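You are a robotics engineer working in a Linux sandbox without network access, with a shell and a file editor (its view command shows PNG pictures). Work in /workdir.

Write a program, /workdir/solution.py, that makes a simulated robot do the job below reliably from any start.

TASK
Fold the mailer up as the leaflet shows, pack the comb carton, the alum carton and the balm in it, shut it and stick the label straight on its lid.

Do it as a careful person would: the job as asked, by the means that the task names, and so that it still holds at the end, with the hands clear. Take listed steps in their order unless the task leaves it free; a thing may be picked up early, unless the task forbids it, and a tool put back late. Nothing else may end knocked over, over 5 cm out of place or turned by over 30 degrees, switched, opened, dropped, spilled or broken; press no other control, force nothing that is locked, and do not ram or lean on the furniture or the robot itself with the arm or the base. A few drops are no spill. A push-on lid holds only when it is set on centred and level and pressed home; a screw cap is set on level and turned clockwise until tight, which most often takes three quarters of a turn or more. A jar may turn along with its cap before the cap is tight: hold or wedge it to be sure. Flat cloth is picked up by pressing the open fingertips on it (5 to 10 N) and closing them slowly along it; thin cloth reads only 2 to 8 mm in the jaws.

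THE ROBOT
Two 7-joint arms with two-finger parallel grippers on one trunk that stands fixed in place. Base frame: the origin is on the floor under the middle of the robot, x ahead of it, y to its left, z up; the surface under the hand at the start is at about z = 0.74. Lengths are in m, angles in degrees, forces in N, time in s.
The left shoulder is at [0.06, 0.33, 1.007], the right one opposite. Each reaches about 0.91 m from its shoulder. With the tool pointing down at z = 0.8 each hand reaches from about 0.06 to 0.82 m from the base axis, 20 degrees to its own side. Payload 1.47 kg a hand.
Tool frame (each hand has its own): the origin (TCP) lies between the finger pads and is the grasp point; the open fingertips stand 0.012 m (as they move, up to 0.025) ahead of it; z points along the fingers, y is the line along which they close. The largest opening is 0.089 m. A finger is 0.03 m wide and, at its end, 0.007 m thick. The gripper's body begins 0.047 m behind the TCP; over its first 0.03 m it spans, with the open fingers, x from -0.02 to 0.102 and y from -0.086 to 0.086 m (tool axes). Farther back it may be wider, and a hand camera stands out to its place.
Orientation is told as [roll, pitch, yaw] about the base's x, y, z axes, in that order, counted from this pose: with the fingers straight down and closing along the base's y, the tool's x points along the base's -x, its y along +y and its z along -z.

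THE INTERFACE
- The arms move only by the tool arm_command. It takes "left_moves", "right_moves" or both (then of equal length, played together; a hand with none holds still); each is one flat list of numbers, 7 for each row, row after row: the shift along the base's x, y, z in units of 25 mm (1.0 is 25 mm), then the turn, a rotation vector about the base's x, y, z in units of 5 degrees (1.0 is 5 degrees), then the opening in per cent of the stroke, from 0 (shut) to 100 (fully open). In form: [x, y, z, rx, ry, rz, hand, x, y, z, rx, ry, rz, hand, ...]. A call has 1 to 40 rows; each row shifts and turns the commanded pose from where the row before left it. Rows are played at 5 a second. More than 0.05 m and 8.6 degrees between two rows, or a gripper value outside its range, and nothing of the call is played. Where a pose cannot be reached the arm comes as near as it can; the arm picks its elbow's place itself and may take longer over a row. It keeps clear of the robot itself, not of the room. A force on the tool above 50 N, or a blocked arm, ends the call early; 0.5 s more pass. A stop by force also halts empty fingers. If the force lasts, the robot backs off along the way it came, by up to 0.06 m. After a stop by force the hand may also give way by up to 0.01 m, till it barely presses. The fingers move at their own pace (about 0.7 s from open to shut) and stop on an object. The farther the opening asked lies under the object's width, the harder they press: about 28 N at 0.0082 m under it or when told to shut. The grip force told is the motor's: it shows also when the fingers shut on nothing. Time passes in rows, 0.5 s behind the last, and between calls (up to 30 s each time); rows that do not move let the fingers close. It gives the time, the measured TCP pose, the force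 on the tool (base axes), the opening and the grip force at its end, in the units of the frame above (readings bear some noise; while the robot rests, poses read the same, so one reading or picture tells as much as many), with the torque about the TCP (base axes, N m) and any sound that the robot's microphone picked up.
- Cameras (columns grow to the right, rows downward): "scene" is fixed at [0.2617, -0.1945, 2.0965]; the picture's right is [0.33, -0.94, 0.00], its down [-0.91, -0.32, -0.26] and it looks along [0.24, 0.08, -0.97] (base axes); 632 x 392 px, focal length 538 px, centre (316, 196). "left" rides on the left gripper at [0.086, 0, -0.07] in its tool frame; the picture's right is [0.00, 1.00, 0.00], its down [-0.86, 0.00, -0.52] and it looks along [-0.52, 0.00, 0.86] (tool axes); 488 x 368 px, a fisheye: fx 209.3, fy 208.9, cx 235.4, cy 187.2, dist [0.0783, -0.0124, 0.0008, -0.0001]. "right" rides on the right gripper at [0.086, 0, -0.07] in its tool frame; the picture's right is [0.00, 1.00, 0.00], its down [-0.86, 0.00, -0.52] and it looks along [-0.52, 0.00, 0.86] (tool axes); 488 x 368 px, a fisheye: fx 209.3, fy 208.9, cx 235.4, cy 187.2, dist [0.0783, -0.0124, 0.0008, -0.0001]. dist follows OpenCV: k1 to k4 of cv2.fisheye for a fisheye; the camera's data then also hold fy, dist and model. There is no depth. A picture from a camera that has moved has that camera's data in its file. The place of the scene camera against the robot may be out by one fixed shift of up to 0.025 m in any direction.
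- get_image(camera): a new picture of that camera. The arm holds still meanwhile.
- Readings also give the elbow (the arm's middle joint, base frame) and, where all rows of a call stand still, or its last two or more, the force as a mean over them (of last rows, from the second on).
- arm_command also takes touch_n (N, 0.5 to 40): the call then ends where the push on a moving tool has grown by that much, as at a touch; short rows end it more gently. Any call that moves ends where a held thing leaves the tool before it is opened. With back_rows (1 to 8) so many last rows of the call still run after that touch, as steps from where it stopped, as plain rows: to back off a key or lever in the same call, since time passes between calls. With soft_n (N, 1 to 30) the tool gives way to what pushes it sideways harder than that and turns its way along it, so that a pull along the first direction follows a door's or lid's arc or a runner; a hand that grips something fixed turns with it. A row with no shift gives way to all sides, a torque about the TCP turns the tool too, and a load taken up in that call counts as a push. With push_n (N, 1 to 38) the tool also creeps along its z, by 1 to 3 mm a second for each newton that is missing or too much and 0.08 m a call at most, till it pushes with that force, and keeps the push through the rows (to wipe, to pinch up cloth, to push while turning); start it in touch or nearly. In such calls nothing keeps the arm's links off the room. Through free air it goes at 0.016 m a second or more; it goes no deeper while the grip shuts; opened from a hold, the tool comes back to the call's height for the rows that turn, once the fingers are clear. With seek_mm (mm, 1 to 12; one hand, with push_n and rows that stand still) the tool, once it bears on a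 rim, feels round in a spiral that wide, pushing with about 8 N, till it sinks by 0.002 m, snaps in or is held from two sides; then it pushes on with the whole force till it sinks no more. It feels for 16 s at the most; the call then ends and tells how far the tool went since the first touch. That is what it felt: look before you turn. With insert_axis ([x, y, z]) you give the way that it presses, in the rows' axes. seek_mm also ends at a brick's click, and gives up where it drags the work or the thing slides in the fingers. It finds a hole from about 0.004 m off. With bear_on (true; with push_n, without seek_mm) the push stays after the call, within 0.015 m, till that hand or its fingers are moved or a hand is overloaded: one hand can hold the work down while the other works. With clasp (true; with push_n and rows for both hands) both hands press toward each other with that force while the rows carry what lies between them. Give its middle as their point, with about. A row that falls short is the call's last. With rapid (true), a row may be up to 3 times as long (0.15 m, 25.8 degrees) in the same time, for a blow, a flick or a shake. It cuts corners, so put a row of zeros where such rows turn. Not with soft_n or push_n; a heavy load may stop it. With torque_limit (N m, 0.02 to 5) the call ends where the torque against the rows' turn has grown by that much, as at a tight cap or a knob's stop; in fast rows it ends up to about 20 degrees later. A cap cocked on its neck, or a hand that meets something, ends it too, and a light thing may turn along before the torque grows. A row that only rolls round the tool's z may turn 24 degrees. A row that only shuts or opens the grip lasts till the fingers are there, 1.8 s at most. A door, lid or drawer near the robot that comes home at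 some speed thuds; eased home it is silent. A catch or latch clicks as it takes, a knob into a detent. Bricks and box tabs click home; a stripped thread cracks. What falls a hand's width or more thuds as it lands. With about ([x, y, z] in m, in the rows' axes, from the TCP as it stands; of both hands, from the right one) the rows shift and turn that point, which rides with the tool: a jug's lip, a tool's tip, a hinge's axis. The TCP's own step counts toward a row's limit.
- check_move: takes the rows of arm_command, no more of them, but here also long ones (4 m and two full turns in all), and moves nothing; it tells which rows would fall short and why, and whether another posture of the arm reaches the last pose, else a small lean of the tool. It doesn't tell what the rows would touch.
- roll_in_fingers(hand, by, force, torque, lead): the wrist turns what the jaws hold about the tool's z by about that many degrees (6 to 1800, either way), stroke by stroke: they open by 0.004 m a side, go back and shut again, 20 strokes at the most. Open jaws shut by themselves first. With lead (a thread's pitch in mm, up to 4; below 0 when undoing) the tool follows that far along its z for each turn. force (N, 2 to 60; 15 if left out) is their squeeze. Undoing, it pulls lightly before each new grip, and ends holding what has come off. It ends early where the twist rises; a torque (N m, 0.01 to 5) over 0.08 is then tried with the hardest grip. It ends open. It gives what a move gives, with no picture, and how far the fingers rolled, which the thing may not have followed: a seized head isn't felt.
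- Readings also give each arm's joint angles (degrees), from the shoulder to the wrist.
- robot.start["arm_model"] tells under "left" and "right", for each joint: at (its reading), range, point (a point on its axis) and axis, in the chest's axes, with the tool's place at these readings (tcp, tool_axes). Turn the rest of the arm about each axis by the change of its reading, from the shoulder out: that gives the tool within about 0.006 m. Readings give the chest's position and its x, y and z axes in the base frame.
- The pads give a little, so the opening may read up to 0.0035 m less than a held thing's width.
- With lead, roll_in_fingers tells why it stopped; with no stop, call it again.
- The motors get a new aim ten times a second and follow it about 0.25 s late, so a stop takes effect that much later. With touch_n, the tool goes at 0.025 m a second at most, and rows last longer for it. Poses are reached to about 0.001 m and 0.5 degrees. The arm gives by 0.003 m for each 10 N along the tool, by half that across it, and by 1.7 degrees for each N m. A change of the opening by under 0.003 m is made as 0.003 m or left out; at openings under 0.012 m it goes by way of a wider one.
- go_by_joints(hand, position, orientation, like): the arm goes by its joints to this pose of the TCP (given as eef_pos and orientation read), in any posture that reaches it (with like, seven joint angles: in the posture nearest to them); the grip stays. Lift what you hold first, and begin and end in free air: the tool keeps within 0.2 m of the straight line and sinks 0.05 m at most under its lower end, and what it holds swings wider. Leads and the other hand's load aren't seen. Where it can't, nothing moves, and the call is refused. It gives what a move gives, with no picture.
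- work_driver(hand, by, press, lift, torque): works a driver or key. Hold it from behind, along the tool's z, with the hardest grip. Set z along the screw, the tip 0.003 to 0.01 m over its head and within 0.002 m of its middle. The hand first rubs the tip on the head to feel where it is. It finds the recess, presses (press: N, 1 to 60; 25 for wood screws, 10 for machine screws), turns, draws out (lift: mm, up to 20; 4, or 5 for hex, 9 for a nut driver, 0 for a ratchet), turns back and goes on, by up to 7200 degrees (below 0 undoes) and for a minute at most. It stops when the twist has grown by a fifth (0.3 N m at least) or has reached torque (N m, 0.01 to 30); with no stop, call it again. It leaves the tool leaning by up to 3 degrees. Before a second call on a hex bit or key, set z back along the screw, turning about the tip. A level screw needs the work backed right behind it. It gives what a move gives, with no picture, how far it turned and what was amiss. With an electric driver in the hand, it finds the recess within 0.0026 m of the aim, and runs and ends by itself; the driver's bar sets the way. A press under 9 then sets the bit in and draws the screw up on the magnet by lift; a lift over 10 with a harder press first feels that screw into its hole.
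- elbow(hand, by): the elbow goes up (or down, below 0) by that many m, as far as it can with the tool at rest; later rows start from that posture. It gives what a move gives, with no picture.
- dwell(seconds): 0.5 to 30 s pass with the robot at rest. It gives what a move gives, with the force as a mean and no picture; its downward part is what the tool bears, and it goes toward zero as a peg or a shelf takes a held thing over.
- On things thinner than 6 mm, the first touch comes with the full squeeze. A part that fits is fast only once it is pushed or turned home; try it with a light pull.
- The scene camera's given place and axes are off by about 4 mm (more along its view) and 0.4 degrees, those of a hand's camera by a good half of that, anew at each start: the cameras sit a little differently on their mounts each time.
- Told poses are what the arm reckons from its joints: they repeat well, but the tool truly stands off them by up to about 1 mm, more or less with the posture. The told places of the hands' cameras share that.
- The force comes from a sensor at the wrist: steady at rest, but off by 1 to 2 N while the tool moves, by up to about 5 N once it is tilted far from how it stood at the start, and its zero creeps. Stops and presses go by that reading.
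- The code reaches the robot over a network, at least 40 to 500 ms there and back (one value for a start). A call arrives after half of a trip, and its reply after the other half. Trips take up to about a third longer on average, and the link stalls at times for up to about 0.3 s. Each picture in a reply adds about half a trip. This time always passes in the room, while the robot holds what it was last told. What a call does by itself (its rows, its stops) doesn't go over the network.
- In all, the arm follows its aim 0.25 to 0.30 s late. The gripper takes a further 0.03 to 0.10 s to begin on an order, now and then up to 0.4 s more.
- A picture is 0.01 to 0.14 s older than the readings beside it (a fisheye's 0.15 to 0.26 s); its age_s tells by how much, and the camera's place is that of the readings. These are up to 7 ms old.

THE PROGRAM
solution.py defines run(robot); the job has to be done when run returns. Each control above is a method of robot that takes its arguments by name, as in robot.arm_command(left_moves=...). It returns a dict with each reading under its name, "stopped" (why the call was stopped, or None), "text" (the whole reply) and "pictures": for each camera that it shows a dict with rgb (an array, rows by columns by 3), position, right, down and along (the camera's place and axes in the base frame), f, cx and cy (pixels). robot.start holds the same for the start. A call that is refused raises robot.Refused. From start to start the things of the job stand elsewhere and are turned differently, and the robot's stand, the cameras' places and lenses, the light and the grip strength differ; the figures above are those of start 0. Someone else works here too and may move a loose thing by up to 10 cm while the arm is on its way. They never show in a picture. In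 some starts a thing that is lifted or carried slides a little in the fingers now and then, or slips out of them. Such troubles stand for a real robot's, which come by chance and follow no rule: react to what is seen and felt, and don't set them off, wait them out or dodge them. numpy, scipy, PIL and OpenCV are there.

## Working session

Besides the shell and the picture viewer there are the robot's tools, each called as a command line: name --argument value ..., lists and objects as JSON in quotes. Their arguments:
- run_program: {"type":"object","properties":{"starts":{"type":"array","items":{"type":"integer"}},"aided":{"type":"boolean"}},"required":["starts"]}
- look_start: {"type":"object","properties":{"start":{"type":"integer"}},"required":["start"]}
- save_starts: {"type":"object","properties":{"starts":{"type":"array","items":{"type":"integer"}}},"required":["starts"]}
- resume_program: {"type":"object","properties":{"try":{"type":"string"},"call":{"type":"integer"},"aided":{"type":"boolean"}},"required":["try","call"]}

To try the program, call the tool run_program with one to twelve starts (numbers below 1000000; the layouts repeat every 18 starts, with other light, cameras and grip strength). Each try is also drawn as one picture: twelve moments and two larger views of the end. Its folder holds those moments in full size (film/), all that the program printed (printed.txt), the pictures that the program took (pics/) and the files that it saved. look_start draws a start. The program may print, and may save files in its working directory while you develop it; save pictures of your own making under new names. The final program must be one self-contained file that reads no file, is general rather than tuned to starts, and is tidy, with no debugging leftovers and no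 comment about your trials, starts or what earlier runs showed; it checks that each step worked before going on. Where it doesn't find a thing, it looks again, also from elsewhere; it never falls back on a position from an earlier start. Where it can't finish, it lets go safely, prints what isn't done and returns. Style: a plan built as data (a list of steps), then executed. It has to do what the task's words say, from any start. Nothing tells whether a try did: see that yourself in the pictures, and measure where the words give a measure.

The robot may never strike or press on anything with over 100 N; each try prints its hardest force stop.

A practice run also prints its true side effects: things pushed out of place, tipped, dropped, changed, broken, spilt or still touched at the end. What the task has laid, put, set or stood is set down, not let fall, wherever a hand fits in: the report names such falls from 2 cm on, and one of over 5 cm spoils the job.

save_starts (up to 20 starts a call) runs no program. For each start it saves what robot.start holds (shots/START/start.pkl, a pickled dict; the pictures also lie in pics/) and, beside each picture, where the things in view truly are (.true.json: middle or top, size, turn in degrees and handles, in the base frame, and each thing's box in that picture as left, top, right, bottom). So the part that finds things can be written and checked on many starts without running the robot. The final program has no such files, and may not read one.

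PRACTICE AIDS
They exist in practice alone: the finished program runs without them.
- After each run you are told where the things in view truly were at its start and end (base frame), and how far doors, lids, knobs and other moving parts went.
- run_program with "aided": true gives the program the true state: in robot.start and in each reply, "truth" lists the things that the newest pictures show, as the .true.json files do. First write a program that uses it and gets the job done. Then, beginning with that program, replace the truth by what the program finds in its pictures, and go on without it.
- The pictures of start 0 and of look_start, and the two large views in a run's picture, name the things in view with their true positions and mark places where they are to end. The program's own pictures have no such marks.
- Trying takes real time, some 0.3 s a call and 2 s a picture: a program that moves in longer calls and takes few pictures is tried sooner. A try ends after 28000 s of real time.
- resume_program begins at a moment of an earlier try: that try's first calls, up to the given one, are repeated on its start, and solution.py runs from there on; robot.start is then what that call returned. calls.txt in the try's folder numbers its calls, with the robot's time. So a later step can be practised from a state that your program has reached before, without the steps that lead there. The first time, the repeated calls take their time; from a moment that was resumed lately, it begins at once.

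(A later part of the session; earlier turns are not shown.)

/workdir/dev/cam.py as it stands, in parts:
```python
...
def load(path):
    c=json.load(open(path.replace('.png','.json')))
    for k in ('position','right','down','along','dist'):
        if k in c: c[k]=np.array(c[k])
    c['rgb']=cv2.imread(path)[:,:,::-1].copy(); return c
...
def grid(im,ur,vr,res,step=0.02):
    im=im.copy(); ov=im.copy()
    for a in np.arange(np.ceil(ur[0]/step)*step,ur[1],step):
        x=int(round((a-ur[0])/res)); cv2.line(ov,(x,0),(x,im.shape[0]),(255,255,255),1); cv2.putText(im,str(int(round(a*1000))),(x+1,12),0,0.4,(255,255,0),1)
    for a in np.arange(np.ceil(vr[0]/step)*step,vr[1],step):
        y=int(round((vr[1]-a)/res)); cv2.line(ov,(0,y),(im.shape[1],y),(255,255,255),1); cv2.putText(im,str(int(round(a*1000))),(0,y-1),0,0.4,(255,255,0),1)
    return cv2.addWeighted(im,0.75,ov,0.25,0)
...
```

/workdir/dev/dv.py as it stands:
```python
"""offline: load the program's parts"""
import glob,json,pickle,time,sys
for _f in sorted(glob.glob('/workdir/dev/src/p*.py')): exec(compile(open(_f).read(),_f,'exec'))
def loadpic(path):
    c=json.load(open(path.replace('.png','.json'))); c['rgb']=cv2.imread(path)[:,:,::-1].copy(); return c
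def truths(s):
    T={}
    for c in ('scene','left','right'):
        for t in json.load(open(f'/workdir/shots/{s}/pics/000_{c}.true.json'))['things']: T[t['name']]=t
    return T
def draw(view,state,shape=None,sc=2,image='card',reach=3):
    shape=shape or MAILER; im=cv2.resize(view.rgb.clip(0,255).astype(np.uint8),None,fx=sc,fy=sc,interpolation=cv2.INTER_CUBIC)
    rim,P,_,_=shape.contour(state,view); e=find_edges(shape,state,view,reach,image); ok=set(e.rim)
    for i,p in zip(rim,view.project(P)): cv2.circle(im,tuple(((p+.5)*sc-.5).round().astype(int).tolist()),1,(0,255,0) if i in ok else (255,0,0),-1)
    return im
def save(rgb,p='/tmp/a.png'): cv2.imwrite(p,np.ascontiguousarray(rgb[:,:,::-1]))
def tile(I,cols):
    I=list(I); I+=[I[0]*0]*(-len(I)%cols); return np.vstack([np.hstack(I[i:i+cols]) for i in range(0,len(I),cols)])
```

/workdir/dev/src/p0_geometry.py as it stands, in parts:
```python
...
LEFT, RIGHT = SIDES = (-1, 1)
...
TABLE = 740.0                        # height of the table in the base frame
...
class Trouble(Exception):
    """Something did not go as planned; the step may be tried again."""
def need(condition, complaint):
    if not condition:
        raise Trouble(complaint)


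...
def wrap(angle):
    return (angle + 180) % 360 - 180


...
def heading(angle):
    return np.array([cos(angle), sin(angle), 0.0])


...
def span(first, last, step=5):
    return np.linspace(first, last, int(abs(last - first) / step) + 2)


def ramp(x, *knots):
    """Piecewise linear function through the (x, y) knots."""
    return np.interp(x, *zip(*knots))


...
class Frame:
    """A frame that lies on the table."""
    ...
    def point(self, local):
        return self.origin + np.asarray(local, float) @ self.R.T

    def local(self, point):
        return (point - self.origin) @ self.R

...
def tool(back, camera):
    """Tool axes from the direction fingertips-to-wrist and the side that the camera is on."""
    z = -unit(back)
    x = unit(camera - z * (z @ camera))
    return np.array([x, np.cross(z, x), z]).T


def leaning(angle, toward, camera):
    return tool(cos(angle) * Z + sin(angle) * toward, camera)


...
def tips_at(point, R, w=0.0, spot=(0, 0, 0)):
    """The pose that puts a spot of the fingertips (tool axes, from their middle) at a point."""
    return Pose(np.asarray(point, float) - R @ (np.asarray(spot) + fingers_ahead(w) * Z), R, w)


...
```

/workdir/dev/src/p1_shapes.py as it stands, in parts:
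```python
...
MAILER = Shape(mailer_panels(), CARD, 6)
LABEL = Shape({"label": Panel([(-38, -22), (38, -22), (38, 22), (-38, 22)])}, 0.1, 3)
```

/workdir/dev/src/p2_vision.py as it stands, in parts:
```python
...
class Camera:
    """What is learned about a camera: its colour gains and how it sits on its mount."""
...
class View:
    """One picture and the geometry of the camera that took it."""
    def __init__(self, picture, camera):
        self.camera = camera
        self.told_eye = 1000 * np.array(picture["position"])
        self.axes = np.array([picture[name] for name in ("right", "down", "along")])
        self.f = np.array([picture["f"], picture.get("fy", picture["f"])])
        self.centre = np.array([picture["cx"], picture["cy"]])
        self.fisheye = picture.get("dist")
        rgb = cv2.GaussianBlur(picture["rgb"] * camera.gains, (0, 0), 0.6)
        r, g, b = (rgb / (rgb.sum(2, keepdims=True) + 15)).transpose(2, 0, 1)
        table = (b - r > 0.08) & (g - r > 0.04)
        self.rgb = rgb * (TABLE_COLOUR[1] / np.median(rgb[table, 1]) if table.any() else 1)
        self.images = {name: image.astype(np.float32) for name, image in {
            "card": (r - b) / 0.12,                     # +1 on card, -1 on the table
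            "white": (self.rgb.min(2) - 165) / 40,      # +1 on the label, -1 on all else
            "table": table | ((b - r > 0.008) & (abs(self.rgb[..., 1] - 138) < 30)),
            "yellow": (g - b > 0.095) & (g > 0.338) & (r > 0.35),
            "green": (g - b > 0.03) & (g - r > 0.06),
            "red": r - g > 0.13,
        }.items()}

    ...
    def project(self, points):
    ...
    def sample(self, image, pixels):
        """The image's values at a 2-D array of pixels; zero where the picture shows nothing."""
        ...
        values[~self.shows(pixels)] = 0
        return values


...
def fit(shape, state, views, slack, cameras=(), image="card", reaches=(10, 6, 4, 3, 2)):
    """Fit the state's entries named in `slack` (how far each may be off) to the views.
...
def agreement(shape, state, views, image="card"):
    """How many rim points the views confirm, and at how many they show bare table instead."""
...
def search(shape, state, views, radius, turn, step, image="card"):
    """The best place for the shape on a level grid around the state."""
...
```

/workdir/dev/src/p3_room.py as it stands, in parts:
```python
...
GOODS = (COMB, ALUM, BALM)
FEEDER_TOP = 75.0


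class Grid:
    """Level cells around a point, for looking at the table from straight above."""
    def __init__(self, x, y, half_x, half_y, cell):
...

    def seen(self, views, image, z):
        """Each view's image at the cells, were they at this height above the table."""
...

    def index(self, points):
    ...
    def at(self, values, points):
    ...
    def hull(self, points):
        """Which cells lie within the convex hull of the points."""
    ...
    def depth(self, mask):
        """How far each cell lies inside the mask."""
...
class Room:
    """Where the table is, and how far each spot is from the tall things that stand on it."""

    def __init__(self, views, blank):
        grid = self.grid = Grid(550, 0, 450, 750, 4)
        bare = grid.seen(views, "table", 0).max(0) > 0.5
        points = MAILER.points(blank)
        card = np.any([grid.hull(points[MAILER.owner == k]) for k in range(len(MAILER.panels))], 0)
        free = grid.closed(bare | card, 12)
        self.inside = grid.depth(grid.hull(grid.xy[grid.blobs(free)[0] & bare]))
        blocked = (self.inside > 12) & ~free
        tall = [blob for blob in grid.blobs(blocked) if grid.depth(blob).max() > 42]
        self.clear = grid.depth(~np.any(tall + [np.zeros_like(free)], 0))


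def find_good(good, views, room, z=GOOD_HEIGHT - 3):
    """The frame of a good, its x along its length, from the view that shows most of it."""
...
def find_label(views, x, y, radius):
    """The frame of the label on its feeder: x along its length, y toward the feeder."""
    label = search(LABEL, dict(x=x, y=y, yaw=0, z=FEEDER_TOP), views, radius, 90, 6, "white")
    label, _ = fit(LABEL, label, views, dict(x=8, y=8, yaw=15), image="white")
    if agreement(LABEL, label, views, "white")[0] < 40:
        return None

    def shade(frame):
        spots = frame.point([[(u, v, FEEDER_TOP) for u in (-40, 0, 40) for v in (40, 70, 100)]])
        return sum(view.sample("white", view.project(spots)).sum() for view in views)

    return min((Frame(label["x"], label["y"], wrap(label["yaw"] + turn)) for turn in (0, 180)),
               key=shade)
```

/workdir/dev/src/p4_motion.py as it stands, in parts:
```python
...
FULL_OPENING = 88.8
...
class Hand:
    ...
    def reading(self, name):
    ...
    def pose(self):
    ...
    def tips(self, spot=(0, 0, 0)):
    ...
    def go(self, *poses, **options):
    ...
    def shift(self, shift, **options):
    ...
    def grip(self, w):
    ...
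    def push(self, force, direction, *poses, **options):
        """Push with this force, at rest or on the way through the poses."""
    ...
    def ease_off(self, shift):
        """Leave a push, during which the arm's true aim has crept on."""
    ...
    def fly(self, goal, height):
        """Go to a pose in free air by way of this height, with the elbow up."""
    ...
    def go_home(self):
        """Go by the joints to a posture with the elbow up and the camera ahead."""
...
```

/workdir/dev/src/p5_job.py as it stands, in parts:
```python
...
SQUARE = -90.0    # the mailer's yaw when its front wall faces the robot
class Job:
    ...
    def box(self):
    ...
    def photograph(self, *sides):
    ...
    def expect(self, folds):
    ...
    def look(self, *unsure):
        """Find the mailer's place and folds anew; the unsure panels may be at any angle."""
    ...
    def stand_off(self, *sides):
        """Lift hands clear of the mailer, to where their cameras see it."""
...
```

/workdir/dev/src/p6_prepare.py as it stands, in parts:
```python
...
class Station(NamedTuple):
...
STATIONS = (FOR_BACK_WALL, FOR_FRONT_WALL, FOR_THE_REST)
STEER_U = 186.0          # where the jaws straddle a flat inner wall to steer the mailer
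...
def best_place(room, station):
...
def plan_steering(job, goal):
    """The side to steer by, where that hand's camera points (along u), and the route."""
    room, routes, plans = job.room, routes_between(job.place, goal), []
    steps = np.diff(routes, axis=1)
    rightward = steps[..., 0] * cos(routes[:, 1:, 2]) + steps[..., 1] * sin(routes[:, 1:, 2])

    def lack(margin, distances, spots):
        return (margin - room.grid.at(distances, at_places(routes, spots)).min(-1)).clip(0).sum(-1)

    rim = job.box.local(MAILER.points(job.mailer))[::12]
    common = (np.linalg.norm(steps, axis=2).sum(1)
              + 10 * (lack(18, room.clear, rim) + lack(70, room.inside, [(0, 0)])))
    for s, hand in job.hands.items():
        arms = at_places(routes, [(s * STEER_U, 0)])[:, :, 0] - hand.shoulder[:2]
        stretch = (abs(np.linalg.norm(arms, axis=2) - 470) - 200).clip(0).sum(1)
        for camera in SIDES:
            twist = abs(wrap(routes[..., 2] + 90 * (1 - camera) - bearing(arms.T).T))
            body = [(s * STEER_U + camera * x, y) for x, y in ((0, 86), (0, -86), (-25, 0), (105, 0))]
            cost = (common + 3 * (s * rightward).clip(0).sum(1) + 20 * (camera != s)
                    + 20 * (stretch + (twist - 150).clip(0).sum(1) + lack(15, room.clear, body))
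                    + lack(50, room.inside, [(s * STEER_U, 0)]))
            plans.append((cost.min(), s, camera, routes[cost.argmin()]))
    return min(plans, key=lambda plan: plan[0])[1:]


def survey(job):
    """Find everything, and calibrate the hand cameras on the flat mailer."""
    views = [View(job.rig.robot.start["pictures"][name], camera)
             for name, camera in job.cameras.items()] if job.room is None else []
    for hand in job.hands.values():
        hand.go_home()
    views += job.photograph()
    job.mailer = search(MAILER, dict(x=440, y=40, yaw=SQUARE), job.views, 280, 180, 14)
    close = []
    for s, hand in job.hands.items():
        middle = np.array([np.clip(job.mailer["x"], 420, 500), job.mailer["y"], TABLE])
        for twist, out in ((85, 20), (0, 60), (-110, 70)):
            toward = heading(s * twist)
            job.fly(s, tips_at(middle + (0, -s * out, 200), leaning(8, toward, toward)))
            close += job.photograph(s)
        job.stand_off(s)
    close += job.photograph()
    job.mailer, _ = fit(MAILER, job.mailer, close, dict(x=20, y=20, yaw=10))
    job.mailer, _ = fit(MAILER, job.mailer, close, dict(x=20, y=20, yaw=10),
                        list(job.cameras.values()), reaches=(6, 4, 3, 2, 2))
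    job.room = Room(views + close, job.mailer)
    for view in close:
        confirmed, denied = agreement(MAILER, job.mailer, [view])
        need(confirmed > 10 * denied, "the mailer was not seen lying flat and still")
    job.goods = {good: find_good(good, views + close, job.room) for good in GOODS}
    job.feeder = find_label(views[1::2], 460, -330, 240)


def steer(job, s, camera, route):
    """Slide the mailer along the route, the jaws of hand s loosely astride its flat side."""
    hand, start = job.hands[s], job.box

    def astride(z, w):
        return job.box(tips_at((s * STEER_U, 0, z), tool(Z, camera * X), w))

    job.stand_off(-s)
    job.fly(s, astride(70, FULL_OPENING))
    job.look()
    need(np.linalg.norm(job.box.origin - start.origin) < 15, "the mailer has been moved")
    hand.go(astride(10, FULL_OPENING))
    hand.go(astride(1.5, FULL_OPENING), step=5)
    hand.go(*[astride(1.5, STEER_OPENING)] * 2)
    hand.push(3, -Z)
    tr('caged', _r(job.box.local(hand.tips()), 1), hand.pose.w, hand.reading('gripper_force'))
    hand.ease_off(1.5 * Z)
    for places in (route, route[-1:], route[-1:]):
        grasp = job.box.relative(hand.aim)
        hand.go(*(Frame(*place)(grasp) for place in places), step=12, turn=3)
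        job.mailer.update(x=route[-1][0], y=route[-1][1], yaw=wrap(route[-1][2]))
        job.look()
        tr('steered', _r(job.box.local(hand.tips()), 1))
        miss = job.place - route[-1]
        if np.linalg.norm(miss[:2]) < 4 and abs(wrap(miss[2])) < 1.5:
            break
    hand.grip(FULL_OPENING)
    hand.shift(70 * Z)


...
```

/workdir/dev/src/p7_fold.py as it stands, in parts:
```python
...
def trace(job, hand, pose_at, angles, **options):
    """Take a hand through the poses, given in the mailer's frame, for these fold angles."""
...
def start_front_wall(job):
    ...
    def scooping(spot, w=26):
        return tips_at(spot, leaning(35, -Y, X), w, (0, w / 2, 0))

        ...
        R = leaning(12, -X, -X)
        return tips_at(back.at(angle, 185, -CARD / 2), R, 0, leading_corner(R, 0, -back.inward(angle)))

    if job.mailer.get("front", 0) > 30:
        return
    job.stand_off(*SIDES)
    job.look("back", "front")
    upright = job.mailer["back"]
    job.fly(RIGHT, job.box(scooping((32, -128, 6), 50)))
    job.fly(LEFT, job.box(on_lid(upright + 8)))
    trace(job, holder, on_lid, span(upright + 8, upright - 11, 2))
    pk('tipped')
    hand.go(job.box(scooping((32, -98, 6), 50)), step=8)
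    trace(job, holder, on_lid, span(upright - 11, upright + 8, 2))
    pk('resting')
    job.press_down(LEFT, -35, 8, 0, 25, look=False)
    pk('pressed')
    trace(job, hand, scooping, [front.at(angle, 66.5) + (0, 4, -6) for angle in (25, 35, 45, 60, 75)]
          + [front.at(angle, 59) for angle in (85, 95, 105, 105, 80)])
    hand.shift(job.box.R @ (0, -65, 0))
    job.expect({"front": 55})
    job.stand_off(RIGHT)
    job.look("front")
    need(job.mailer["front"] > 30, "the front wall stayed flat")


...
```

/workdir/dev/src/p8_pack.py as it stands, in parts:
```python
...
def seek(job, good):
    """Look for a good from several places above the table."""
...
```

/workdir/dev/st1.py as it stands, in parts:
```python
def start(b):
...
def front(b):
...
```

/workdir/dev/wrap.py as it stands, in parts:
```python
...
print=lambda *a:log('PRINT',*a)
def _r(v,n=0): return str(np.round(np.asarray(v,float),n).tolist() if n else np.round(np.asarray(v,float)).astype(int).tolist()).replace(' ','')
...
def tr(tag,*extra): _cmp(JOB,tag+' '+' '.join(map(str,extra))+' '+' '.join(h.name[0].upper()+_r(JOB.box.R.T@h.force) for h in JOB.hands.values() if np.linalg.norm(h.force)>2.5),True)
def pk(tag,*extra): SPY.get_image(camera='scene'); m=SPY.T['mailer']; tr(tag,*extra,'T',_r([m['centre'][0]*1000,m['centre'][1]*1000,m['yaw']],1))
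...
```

resume_program --try "049_start3" --call 38 --aided true

```text
start 3: the program ran to its end; ended at 163 s after 67 calls; force stops 0; side effects: none; picture: runs/050_start3/film.png
truly, at the start (base frame, m): mailer middle [0.441, 0.086, 0.741], turned 113.0 degrees; comb carton middle [0.573, 0.385, 0.748], turned 21.0 degrees; mailer inside top [0.438, 0.084, 0.743], turned 113.0 degrees; alum carton middle [0.269, 0.343, 0.748], turned 99.0 degrees; balm middle [0.262, 0.252, 0.748], turned 41.0 degrees; label middle [0.348, -0.236, 0.815], turned -127.0 degrees; mailer left outer wall middle [0.487, -0.021, 0.741], turned to -0.0 degrees (shut 90.0, open 0.0); mailer left wall top middle [0.501, -0.054, 0.741], turned to -0.0 degrees (shut 90.0, open 0.0); mailer left back ear middle [0.411, -0.034, 0.741], turned to 0.0 degrees (shut 90.0, open 0.0); mailer left inner wall middle [0.514, -0.086, 0.741], turned to -0.0 degrees (shut 90.0, open 0.0); mailer left front ear middle [0.548, 0.024, 0.741], turned to -0.0 degrees (shut 90.0, open 0.0); mailer left lid wing middle [0.341, -0.06, 0.741], turned to 0.0 degrees (shut 90.0, open 0.0); mailer back wall middle [0.371, 0.056, 0.741], turned to -0.0 degrees (shut 90.0, open 0.0); mailer front wall middle [0.511, 0.115, 0.741], turned to -0.0 degrees (shut 90.0, open 0.0); mailer lid middle [0.303, 0.027, 0.741], turned to -0.0 degrees (shut 90.0, open 0.0); label feeder middle [0.397, -0.273, 0.777], turned -127.0 degrees
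truly, at the end (base frame, m): mailer middle [0.319, 0.016, 0.742], turned -90.0 degrees; comb carton middle [0.573, 0.385, 0.748], turned 21.0 degrees; mailer inside top [0.323, 0.016, 0.743], turned -90.0 degrees; alum carton middle [0.269, 0.343, 0.748], turned 99.0 degrees; balm middle [0.372, 0.346, 0.748], turned 41.0 degrees; label middle [0.348, -0.236, 0.815], turned -127.0 degrees; mailer left inner wall middle [0.321, 0.203, 0.742], turned to 0.0 degrees (shut 90.0, open 0.0); mailer left wall top middle [0.321, 0.168, 0.742], turned to 0.0 degrees (shut 90.0, open 0.0); mailer left outer wall middle [0.32, 0.132, 0.742], turned to 0.0 degrees (shut 90.0, open 0.0); mailer left front ear middle [0.246, 0.116, 0.742], turned to 0.0 degrees (shut 90.0, open 0.0); mailer left back ear middle [0.394, 0.114, 0.742], turned to 0.0 degrees (shut 90.0, open 0.0); mailer left lid wing middle [0.469, 0.11, 0.742], turned to 0.0 degrees (shut 90.0, open 0.0); mailer front wall middle [0.244, 0.017, 0.742], turned to 0.0 degrees (shut 90.0, open 0.0); mailer back wall middle [0.396, 0.016, 0.742], turned to -0.0 degrees (shut 90.0, open 0.0); mailer lid middle [0.47, 0.015, 0.742], turned to 0.0 degrees (shut 90.0, open 0.0); mailer right back ear middle [0.393, -0.083, 0.742], turned to 0.0 degrees (shut 90.0, open 0.0)
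truly, parts that move: mailer left outer wall turns from 90 (shut) to 0 (open) degrees: -0 at the start, -0 to -0 on the way, 0 at the end; mailer left wall top turns from 90 (shut) to 0 (open) degrees: -0 at the start, -0.2 to -0 on the way, 0 at the end; mailer left back ear turns from 90 (shut) to 0 (open) degrees: 0 at the start, 0 to 0 on the way, 0 at the end; mailer left inner wall turns from 90 (shut) to 0 (open) degrees: -0 at the start, -0 to 0.2 on the way, 0 at the end; mailer left front ear turns from 90 (shut) to 0 (open) degrees: -0 at the start, -0 to -0 on the way, 0 at the end; mailer left lid wing turns from 90 (shut) to 0 (open) degrees: 0 at the start, 0 to 0 on the way, 0 at the end; mailer back wall turns from 90 (shut) to 0 (open) degrees: -0 at the start, -0 to -0 on the way, -0 at the end; mailer front wall turns from 90 (shut) to 0 (open) degrees: -0 at the start, -0 to -0 on the way, 0 at the end
```

```bash
cd /workdir/dev; ./last 1 400
```

```text
# 050_start3
200 [(84, np.float64(83.7), 0.0), (80.5, np.float64(80.9), 0.2), (77, np.float64(76.7), 0.1), (73.5, np.float64(74.5), 0.8)]
  57 look 268/2 [440,87,114] err [-1.6,0.9,0.5]
172 [(84, np.float64(84.0), 0.1), (80.5, np.float64(80.9), 0.3), (77, np.float64(77.3), 0.6), (73.5, np.float64(73.6), 0.7)]
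  aside balm [372,346]
  90 caged [-186.3,0.1,-1.0] 82.3 1.5 L[2,0,4] [440,87,114] err [-1.6,0.9,0.7]
  96 steered [-184.5,-1.2,-0.6] L[-1,1,2] [299,18,-97] err [0.5,-1.2,0.5]
  100 steered [-184.9,-1.2,-0.6]  [320,15,-90] err [0.9,-0.7,-0.1]
  steer -1 -1 to [320,15,270] via [280,71,192] got [320,15,-90]
  105 <1 exp @38 [320,16,-90] err [1.1,0.4,-0.1]
END 105 t 163 max err [1.6,1.2,0.7]
```

```bash
cd /workdir/dev; python - <<'E'
p='src/p6_prepare.py'; s=open(p).read()
s=s.replace("""    tr('caged', _r(job.box.local(hand.tips()), 1), hand.pose.w, hand.reading('gripper_force'))
    hand.ease_off(1.5 * Z)
""","")
s=s.replace("hand.go(*(Frame(*place)(grasp) for place in places), step=12, turn=3)","hand.push(3, -Z, *(Frame(*place)(grasp) for place in places), step=10, turn=2.5)")
s=s.replace("""    hand.grip(FULL_OPENING)
    hand.shift(70 * Z)""","""    hand.ease_off(10 * Z)
    hand.shift(60 * Z)""")
s=s.replace("+ lack(50, room.inside, [(s * STEER_U, 0)]))","+ 20 * lack(15, room.inside, [(s * STEER_U, v) for v in (-45, 45)]))")
open(p,'w').write(s)
E
./mk tries=2
```

```text
(no output)
```

run_program --starts '[17,3]' --aided true

```text
start 17: the program ran to its end; ended at 349 s after 235 calls; force stops 0; side effects: none; picture: runs/051_start17/film.png
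truly, at the start (base frame, m): mailer middle [0.523, 0.006, 0.741], turned -84.0 degrees; comb carton middle [0.725, 0.213, 0.748], turned 43.0 degrees; mailer inside top [0.527, 0.006, 0.743], turned -84.0 degrees; alum carton middle [0.626, 0.296, 0.748], turned 26.0 degrees; balm middle [0.421, 0.208, 0.748], turned -79.0 degrees; label middle [0.534, -0.373, 0.815], turned -97.0 degrees; mailer left inner wall middle [0.505, 0.192, 0.741], turned to -0.0 degrees (shut 90.0, open 0.0); mailer left wall top middle [0.508, 0.157, 0.741], turned to -0.0 degrees (shut 90.0, open 0.0); mailer left outer wall middle [0.512, 0.121, 0.741], turned to -0.0 degrees (shut 90.0, open 0.0); mailer left front ear middle [0.44, 0.097, 0.741], turned to -0.0 degrees (shut 90.0, open 0.0); mailer left back ear middle [0.587, 0.112, 0.741], turned to 0.0 degrees (shut 90.0, open 0.0); mailer right front ear middle [0.459, -0.1, 0.741], turned to -0.0 degrees (shut 90.0, open 0.0); mailer front wall middle [0.448, -0.002, 0.741], turned to 0.0 degrees (shut 90.0, open 0.0); mailer left lid wing middle [0.662, 0.116, 0.741], turned to 0.0 degrees (shut 90.0, open 0.0); mailer right outer wall middle [0.535, -0.109, 0.741], turned to -0.0 degrees (shut 90.0, open 0.0); mailer right wall top middle [0.539, -0.145, 0.741], turned to -0.0 degrees (shut 90.0, open 0.0)
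truly, at the end (base frame, m): mailer middle [0.505, -0.003, 0.741], turned -87.0 degrees; comb carton middle [0.725, 0.213, 0.748], turned 43.0 degrees; mailer inside top [0.509, -0.002, 0.743], turned -87.0 degrees; alum carton middle [0.626, 0.296, 0.748], turned 26.0 degrees; balm middle [0.422, 0.274, 0.748], turned -77.0 degrees; label middle [0.534, -0.373, 0.815], turned -97.0 degrees; mailer left lid wing middle [0.601, 0.097, 0.83], turned to 0.8 degrees (shut 90.0, open 0.0); mailer right lid wing middle [0.61, -0.093, 0.83], turned to 1.0 degrees (shut 90.0, open 0.0); mailer left inner wall middle [0.497, 0.184, 0.743], turned to 1.0 degrees (shut 90.0, open 0.0); mailer right inner wall middle [0.514, -0.189, 0.742], turned to -0.0 degrees (shut 90.0, open 0.0); mailer left back ear middle [0.561, 0.099, 0.767], turned to -1.2 degrees (shut 90.0, open 0.0); mailer left wall top middle [0.498, 0.149, 0.742], turned to 1.0 degrees (shut 90.0, open 0.0); mailer right wall top middle [0.513, -0.154, 0.742], turned to -0.0 degrees (shut 90.0, open 0.0); mailer right back ear middle [0.571, -0.098, 0.767], turned to -1.2 degrees (shut 90.0, open 0.0); mailer tuck flap middle [0.645, 0.004, 0.891], turned to 1.1 degrees (shut 90.0, open 0.0); mailer right outer wall middle [0.511, -0.118, 0.742], turned to 0.1 degrees (shut 90.0, open 0.0)
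truly, parts that move: mailer left inner wall turns from 90 (shut) to 0 (open) degrees: -0 at the start, -0 to 1.1 on the way, 1 at the end; mailer left wall top turns from 90 (shut) to 0 (open) degrees: -0 at the start, -0.8 to 1.1 on the way, 1 at the end; mailer left outer wall turns from 90 (shut) to 0 (open) degrees: -0 at the start, -0.1 to 0.5 on the way, 0.1 at the end; mailer left front ear turns from 90 (shut) to 0 (open) degrees: -0 at the start, -0 to 1.4 on the way, 1.2 at the end; mailer left back ear turns from 90 (shut) to 0 (open) degrees: 0 at the start, -1.3 to 0.4 on the way, -1.2 at the end; mailer right front ear turns from 90 (shut) to 0 (open) degrees: -0 at the start, -0 to 0.2 on the way, 0.1 at the end; mailer front wall turns from 90 (shut) to 0 (open) degrees: 0 at the start, -0.1 to 10.4 on the way, 2.8 at the end; mailer left lid wing turns from 90 (shut) to 0 (open) degrees: 0 at the start, 0 to 0.9 on the way, 0.8 at the end

start 3: the program ran to its end; ended at 302 s after 186 calls; force stops 2, the hardest at 50 N; side effects: none; picture: runs/051_start3/film.png
truly, at the start (base frame, m): mailer middle [0.441, 0.086, 0.741], turned 113.0 degrees; comb carton middle [0.573, 0.385, 0.748], turned 21.0 degrees; mailer inside top [0.438, 0.084, 0.743], turned 113.0 degrees; alum carton middle [0.269, 0.343, 0.748], turned 99.0 degrees; balm middle [0.262, 0.252, 0.748], turned 41.0 degrees; label middle [0.348, -0.236, 0.815], turned -127.0 degrees; mailer left outer wall middle [0.487, -0.021, 0.741], turned to -0.0 degrees (shut 90.0, open 0.0); mailer left wall top middle [0.501, -0.054, 0.741], turned to -0.0 degrees (shut 90.0, open 0.0); mailer left back ear middle [0.411, -0.034, 0.741], turned to 0.0 degrees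 (shut 90.0, open 0.0); mailer left inner wall middle [0.514, -0.086, 0.741], turned to -0.0 degrees (shut 90.0, open 0.0); mailer left front ear middle [0.548, 0.024, 0.741], turned to -0.0 degrees (shut 90.0, open 0.0); mailer left lid wing middle [0.341, -0.06, 0.741], turned to 0.0 degrees (shut 90.0, open 0.0); mailer back wall middle [0.371, 0.056, 0.741], turned to -0.0 degrees (shut 90.0, open 0.0); mailer front wall middle [0.511, 0.115, 0.741], turned to -0.0 degrees (shut 90.0, open 0.0); mailer lid middle [0.303, 0.027, 0.741], turned to -0.0 degrees (shut 90.0, open 0.0); label feeder middle [0.397, -0.273, 0.777], turned -127.0 degrees
truly, at the end (base frame, m): mailer middle [0.413, 0.007, 0.742], turned -106.0 degrees; comb carton middle [0.573, 0.385, 0.748], turned 21.0 degrees; mailer inside top [0.417, 0.006, 0.743], turned -106.0 degrees; alum carton middle [0.269, 0.343, 0.748], turned 99.0 degrees; balm middle [0.373, 0.346, 0.748], turned 42.0 degrees; label middle [0.354, -0.239, 0.815], turned -130.0 degrees; mailer right lid wing middle [0.48, -0.112, 0.832], turned to 0.8 degrees (shut 90.0, open 0.0); mailer tuck flap middle [0.542, -0.031, 0.894], turned to 1.3 degrees (shut 90.0, open 0.0); label feeder middle [0.401, -0.278, 0.777], turned -130.0 degrees; mailer right back ear middle [0.443, -0.104, 0.768], turned to -1.3 degrees (shut 90.0, open 0.0); mailer left lid wing middle [0.534, 0.071, 0.832], turned to 0.0 degrees (shut 90.0, open 0.0); mailer lid middle [0.508, -0.021, 0.833], turned to 0.6 degrees (shut 90.0, open 0.0); mailer right inner wall middle [0.361, -0.172, 0.742], turned to 0.2 degrees (shut 90.0, open 0.0); mailer right wall top middle [0.371, -0.139, 0.742], turned to 0.0 degrees (shut 90.0, open 0.0); mailer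 left inner wall middle [0.466, 0.186, 0.742], turned to 0.1 degrees (shut 90.0, open 0.0); mailer left wall top middle [0.456, 0.153, 0.742], turned to -0.1 degrees (shut 90.0, open 0.0)
truly, parts that move: mailer left outer wall turns from 90 (shut) to 0 (open) degrees: -0 at the start, -0.2 to 0.6 on the way, 0 at the end; mailer left wall top turns from 90 (shut) to 0 (open) degrees: -0 at the start, -0.8 to 0.1 on the way, -0.1 at the end; mailer left back ear turns from 90 (shut) to 0 (open) degrees: 0 at the start, -1.3 to 0 on the way, -1.3 at the end; mailer left inner wall turns from 90 (shut) to 0 (open) degrees: -0 at the start, -0.2 to 0.9 on the way, 0.1 at the end; mailer left front ear turns from 90 (shut) to 0 (open) degrees: -0 at the start, -0 to 1.4 on the way, 1.3 at the end; mailer left lid wing turns from 90 (shut) to 0 (open) degrees: 0 at the start, 0 to 0 on the way, 0 at the end; mailer back wall turns from 90 (shut) to 0 (open) degrees: -0 at the start, -0.1 to 64 on the way, 58.6 at the end; mailer front wall turns from 90 (shut) to 0 (open) degrees: -0 at the start, -0 to 0.1 on the way, 0.1 at the end
```

```bash
cd /workdir/dev; ./last 2 250
```

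```text
# 051_start17
  found label [1,-1,0]
  38 <0 survey @0 [524,5,-84] err [1.2,-0.8,-0.0]
  mounts [0.05,3.38,-4.6,-0.0,0.18,0.21] [-1.0,0.01,1.25,0.11,-0.47,0.44] stations [440,0] [490,0] [465,0]
  aside balm [420,274]
  68 steered [196.3,0.4,-0.2] R[-1,2,3] [463,10,-97] err [-0.2,0.6,0.2]
  72 steered [198.8,1.0,-0.2] R[-2,0,4] [447,3,-93] err [-0.0,0.0,0.4]
  76 steered [199.2,1.2,-0.0]  [441,-1,-90] err [-0.2,-0.0,0.2]
  steer 1 1 to [440,0,-90] via [442,3,-87] got [441,-1,-90]
  81 <1 bring_to @38 [439,-4,-89] err [-0.9,-0.0,-0.3]
   stop 98 stopped in row 3 (right hand): the held thing left the tool; the commanded pose is now the
  108 look 150/0 [440,-7,-90] err [-0.5,-1.8,0.4] bw=15/15
  108 <2 start_back_wall @81 [440,-7,-90] err [-0.5,-1.8,0.4]
  120 look 163/0 [442,-5,-89] err [2.2,-1.4,0.9]
  126 look 62/0 [442,-6,-89] err [1.9,-2.1,0.5]
  133 look 191/0 [441,-6,-90] err [1.0,-2.3,0.2] bw=64/65
  133 <3 fold_back_wall @108 [441,-6,-90] err [1.0,-2.3,0.2]
   stop 134 stopped in row 3 (left hand): the held thing left the tool; the commanded pose is now the 
  152 steered [186.9,-1.2,-0.0] R[-1,-2,3] [464,-1,-82] err [-0.1,0.1,0.4] bw=61/61
  156 steered [187.2,-1.2,-0.1] R[1,2,2] [491,1,-90] err [-0.0,0.6,-0.1]
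  steer 1 1 to [490,0,-90] via [466,-3,-90] got [491,1,-90]
  161 <4 bring_to @133 [495,0,-90] err [0.6,-0.4,-0.2] bw=57/58
  175 tipped T [495.0,0.0,-90.0]  [495,0,-90] err [-0.2,-0.4,-0.1] tilt10
  178 resting T [495.0,0.0,-90.0]  [495,0,-90] err [-0.2,-0.4,-0.1] tilt7
  184 pressed T [500.0,-1.0,-89.0] L[-5,-8,25] R[2,-1,-3] [495,0,-90] err [-5.2,0.6,-1.1] fw=10/0
  191 look 226/3 [501,-1,-89] err [-0.3,0.7,0.4] fw=2/3
  NEED 191 the front wall stayed flat < <module>:74 run:1642 carry_out:1538 start_front_wall:1124
     l [506,23,769] [1,-12,-90] F [-5,4,24] w 0.0 q [24,28,9,118,12,28,111]
     r [475,-197,1003] [0,-15,90] F [0,0,0] w 0.0 q [0,-10,10,123,18,65,92]
     ['taken']
PRINT Trying to start the front wall's crease: the front wall stayed flat.
  210 tipped T [501.0,-2.0,-89.0]  [500,-2,-89] err [-1.0,0.1,0.4] tilt11
  213 resting T [500.0,-2.0,-89.0]  [500,-2,-89] err [-0.0,0.1,0.4] tilt6
  219 pressed T [505.0,-3.0,-88.0] L[-5,-8,25] [500,-2,-89] err [-5.0,1.1,-0.6] fw=10/3
  226 look 217/3 [507,-3,-87] err [-0.4,0.5,-0.2] fw=3/3
  NEED 226 the front wall stayed flat < <module>:74 run:1642 carry_out:1538 start_front_wall:1124
     l [511,22,769] [0,-12,-89] F [-6,3,24] w 0.0 q [26,28,6,117,14,29,110]
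     r [480,-198,1004] [0,-15,90] F [0,0,0] w 0.0 q [2,-9,8,122,17,65,93]
     ['taken']
PRINT Trying to start the front wall's crease: the front wall stayed flat.
  235 <5 start_front_wall @161 [507,-3,-87] err [1.6,0.5,-0.2]
FAILED 5 start the front wall's crease
# 051_start3
  found label [2,-2,1]
  38 <0 survey @0 [441,86,114] err [0.3,0.0,0.5]
  mounts [-1.42,2.25,-3.68,0.13,-0.61,0.54] [0.56,1.44,-5.56,-0.06,-0.25,0.62] stations [320,15] [455,5] [420,55]
  aside balm [372,346]
  67 steered [-185.5,-1.8,-0.4] L[-2,2,4] [300,17,-96] err [0.4,-1.2,0.6]
  71 steered [-185.7,-1.4,-0.5] L[-1,0,3] [317,15,-91] err [1.0,-1.1,0.4]
  steer -1 -1 to [320,15,270] via [281,71,192] got [317,15,-91]
  76 <1 bring_to @38 [319,20,-89] err [1.0,-0.5,0.6]
   stop 93 stopped in row 3 (right hand): the held thing left the tool; the commanded pose is now the
  103 look 190/4 [318,18,-89] err [-0.7,-2.1,0.9] bw=14/14
  103 <2 start_back_wall @76 [318,18,-89] err [-0.7,-2.1,0.9]
  115 look 201/1 [320,21,-89] err [1.9,0.8,1.1] bw=28/29
  128 look 180/0 [319,19,-89] err [0.7,-0.6,0.6] bw=64/65
  128 <3 fold_back_wall @103 [319,19,-89] err [0.7,-0.6,0.6]
   stop 129 stopped in row 3 (left hand): the held thing left the tool; the commanded pose is now the 
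  145 steered [-189.0,-1.7,-0.3] L[-3,-5,2] [404,10,-105] err [0.4,-0.8,0.6] bw=59/60
  149 steered [-193.5,-2.9,-0.5] L[-6,-13,4] [404,6,-104] err [0.6,-1.0,-0.1]
   stop 150 stopped in row 4 (left hand): the held thing left the tool; the commanded pose is now the 
  154 steered [-195.1,-16.0,1.6] L[1,1,9] [415,4,-106] err [1.5,-1.0,0.5]
   stop 155 stopped in row 3 (left hand): the held thing left the tool; the commanded pose is now the 
  steer -1 -1 to [455,5,-90] via [387,12,-90] got [415,4,-106]
   stop 168 stopped in row 2 (right hand): the force on the tool passed its limit at 50 N (the reading
  NEED 168 stopped in row 2 (right hand): the force on the tool passed its limit at 50 N (the readings are from after the stop); the commanded pose is now the measured one < steer:978 go:647 move:593 play:608
     l [400,204,1003] [0,-15,-90] F [-1,1,0] w 0.0 q [40,-28,-24,137,4,64,106]
     r [362,-171,769] [0,0,74] F [-1,0,0] w 88.8 q [-7,1,34,156,-2,24,136]
     ['stops so far: 1, the hardest at 50 N']
PRINT Trying to make room for the front wall: stopped in row 2 (right hand): the force on the tool passed its limit at 50 N (the readings are from after the stop); the commanded pose is now the measured one.
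  179 look 201/1 [414,9,-106] err [0.9,1.7,-0.1]
   stop 180 stopped in row 2 (right hand): the force on the tool passed its limit at 50 N (the reading
  NEED 180 stopped in row 2 (right hand): the force on the tool passed its limit at 50 N (the readings are from after the stop); the commanded pose is now the measured one < steer:978 go:647 move:593 play:608
     l [400,204,1004] [0,-15,-90] F [0,0,0] w 0.0 q [39,-28,-24,137,4,64,106]
     r [362,-171,769] [0,0,74] F [0,0,0] w 88.8 q [-8,2,35,155,-2,24,136]
     ['stops so far: 2, the hardest at 50 N']
PRINT Trying to make room for the front wall: stopped in row 2 (right hand): the force on the tool passed its limit at 50 N (the readings are from after the stop); the commanded pose is now the measured one.
  186 <4 bring_to @128 [414,9,-106] err [0.9,1.7,-0.1]
FAILED 4 make room for the front wall
```

```bash
cd /workdir/dev; cat > s/t.py <<'E'
from dv import *
run='051_start3'
D=pickle.load(open(glob.glob(f'/workdir/runs/{run}/**/dev.pkl',recursive=True)[0],'rb'))['states'][1][1]
cams={k:Camera.__new__(Camera) for k in D['cameras']}
for k in cams: cams[k].__dict__.update(D['cameras'][k])
F=[f for f in sorted(glob.glob(f'/workdir/runs/{run}/pics/*t.png'))][:12]
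V=[View(loadpic(f),cams['left' if 'left' in f else 'right']) for f in F]
g=Grid(550,0,450,750,4); n=(g.seen(V,'table',0)>0.5).sum(0)
im=np.dstack([np.minimum(255,n*40+60*(n>0)),(D['room']['clear']==0)*200,(D['room']['inside']>0)*90]).astype(np.uint8)[::-1,::-1]
im=cv2.resize(im,None,fx=1.6,fy=1.6,interpolation=cv2.INTER_NEAREST)
v=V[3]; a=v.rgb.clip(0,255).astype(np.uint8); b=a.copy(); b[v.images['table']>0]=(255,0,255)
im=cv2.copyMakeBorder(im,0,368-im.shape[0],0,0,0)
save(np.hstack([im,b]))
E
./py s/t.py
```

```text
(no output)
```

View /tmp/a.png

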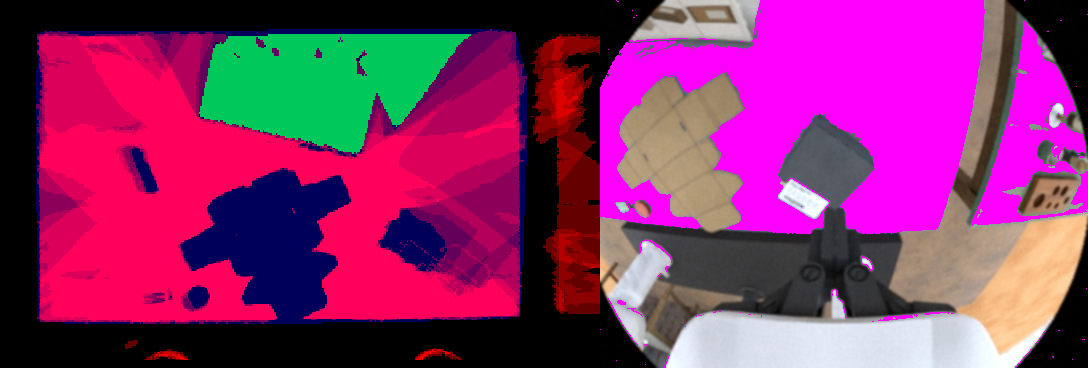

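```bash
cd /workdir/dev; python - <<'E'
p='src/p3_room.py'; s=open(p).read()
s=s.replace("def __init__(self, views, blank):","def __init__(self, views, blank, feeder):")
s=s.replace("""        self.clear = grid.depth(~np.any(tall + [np.zeros_like(free)], 0))""","""        tall.append(grid.hull(feeder.point(FEEDER_OUTLINE)))
        self.clear = grid.depth(~np.any(tall, 0))""")
s=s.replace("FEEDER_TOP = 75.0\n","FEEDER_TOP = 75.0\nFEEDER_OUTLINE = [(s * u, v, 0) for s in SIDES for u, v in ((38, -22), (60, 0), (60, 120))]\n")
a=s.index("    if agreement(LABEL")
s=s[:a]+'''    if agreement(LABEL, label, views, "white")[0] < 40:
        return None
    for turn in (0, 180):
        frame = Frame(label["x"], label["y"], wrap(label["yaw"] + turn))
        spots = frame.point([[(u, v, FEEDER_TOP) for u in (-40, 0, 40) for v in (40, 60, 80, 100)]])
        if np.max([view.sample("dark", view.project(spots)).mean() for view in views]) > 0.6:
            return frame
    return None


'''
open(p,'w').write(s)
p='src/p2_vision.py'; s=open(p).read()
s=s.replace('''            "table": table | ((b - r > 0.008) & (abs(self.rgb[..., 1] - 138) < 30)),
''','''            "table": cv2.medianBlur(np.uint8(table | streaks), 5),
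            "dark": (self.rgb[..., 1] < 118) & (b - r > 0) & (b - r < 0.1),
''').replace('''        self.images = {name''','''        streaks = (b - r > 0.008) & (abs(self.rgb[..., 1] - 138) < 25)
        self.images = {name''')
open(p,'w').write(s)
p='src/p6_prepare.py'; s=open(p).read()
a=s.index("def survey("); b=s.index("def steer(")
s=s[:a]+'''def survey(job):
    """Find everything, and calibrate the hand cameras on the flat mailer."""
    for hand in job.hands.values():
        hand.go_home()
    wide = job.photograph()
    job.mailer = search(MAILER, dict(x=440, y=40, yaw=SQUARE), wide, 280, 180, 14)
    close = []
    for s, hand in job.hands.items():
        middle = np.array([np.clip(job.mailer["x"], 420, 500), job.mailer["y"], TABLE])
        for twist, out in ((85, 20), (0, 60), (-110, 70)):
            toward = heading(s * twist)
            job.fly(s, tips_at(middle + (0, -s * out, 200), leaning(8, toward, toward)))
            close += job.photograph(s)
        job.stand_off(s)
    close += job.photograph()
    job.mailer, _ = fit(MAILER, job.mailer, close, dict(x=20, y=20, yaw=10))
    job.mailer, _ = fit(MAILER, job.mailer, close, dict(x=20, y=20, yaw=10),
                        list(job.cameras.values()), reaches=(6, 4, 3, 2, 2))
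    for view in close:
        confirmed, denied = agreement(MAILER, job.mailer, [view])
        need(confirmed > 10 * denied, "the mailer was not seen lying flat and still")
    job.feeder = find_label(wide[1:], 460, -330, 240) or seek_label(job)
    job.room = Room(wide + close, job.mailer, job.feeder)
    for good in GOODS:
        job.goods[good] = find_good(good, wide + close, job.room) or seek(job, good)


def seek_label(job):
    """Look for the label from several places above the table."""
    for x, y, twist in ((420, -300, -60), (560, -330, 0), (360, -330, 100), (450, -150, 90)):
        job.fly(RIGHT, tips_at((x, y, TABLE + 260), tool(Z, heading(twist))))
        frame = find_label(job.photograph(RIGHT), x, y, 240)
        if frame:
            return frame
    raise Trouble("the label is nowhere to be seen")


'''+s[b:]
s=s.replace("""    hand.ease_off(10 * Z)
    hand.shift(60 * Z)""","""    hand.grip(FULL_OPENING)
    hand.ease_off(10 * Z)
    hand.shift(60 * Z)""")
open(p,'w').write(s)
p='src/p7_fold.py'; s=open(p).read()
s=s.replace("leaning(35, -Y, X), w, (0, w / 2, 0))","leaning(ramp(spot[2], (30, 45), (55, 32)), -Y, X), w, (0, w / 2, 0))")
s=s.replace("scooping((32, -128, 6), 50)","scooping((32, -124, 7), 50)").replace("upright - 11","upright - 12").replace("scooping((32, -98, 6), 50)","scooping((32, -88, 7), 50)")
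s=s.replace("""    pk('pressed')
    trace(job, hand, scooping, [front.at(angle, 66.5) + (0, 4, -6) for angle in (25, 35, 45, 60, 75)]
          + [front.at(angle, 59) for angle in (85, 95, 105, 105, 80)])
""","""    job.expect({"front": 15})
    job.look("front")
    need(job.mailer["front"] > 8, "the finger did not get under the front wall")
    trace(job, hand, lambda angle: scooping(front.at(angle, ramp(angle, (20, 47), (60, 57)))),
          [*span(15, 105, 10), 105, *span(105, 60, 15)])
""").replace("    pk('resting')\n","")
open(p,'w').write(s)
E
cat > s/t.py <<'E'
from dv import *
for run in ('051_start3','051_start17'):
  D=pickle.load(open(glob.glob(f'/workdir/runs/{run}/**/dev.pkl',recursive=True)[0],'rb'))['states'][1][1]
  cams={k:Camera.__new__(Camera) for k in D['cameras']}
  for k in cams: cams[k].__dict__.update(D['cameras'][k])
  F=[f for f in sorted(glob.glob(f'/workdir/runs/{run}/pics/*t.png'))][2:12]
  V=[View(loadpic(f),cams['left' if 'left' in f else 'right']) for f in F]
  L=find_label(V[1:2],460,-330,240); print(L.origin,L.yaw); R=Room(V,D['mailer'],L); print([best_place(R,s) for s in STATIONS])
for s in range(18):
  S=pickle.load(open(f'/workdir/shots/{s}/start.pkl','rb')); p=S['pictures']['right']; v=View(p,Camera(p['rgb'])); L=find_label([v],460,-330,240); t=truths(s).get('label')
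  print(s,None if L is None else np.round([*(L.origin[:2]-1000*np.array(t['centre'][:2])),wrap(L.yaw-t['yaw'])]).astype(int).tolist(),end='; ')
E
./py s/t.py; ./mk tries=2
```

```text
[ 349.02339793 -237.71836966  740.        ] -126.66300077947693
[array([320., 110., -90.]), array([455.,  50., -90.]), array([405.,  75., -90.])]
[ 534.78920181 -373.59329105  740.        ] -96.80517573200609
[array([440.,   0., -90.]), array([490.,   0., -90.]), array([465.,   0., -90.])]
0 [-3, -2, 0]; 1 [-4, -4, 0]; 2 [1, 3, 0]; 3 [4, 2, 0]; 4 [2, -1, 1]; 5 [-2, -4, 0]; 6 None; 7 [-4, 1, 1]; 8 None; 9 [-2, -2, 1]; 10 [1, -3, 0]; 11 [-2, 0, 0]; 12 None; 13 [-2, -3, 1]; 14 [4, -5, 0]; 15 [-2, 1, 0]; 16 None; 17 [0, -4, -2]; 
```

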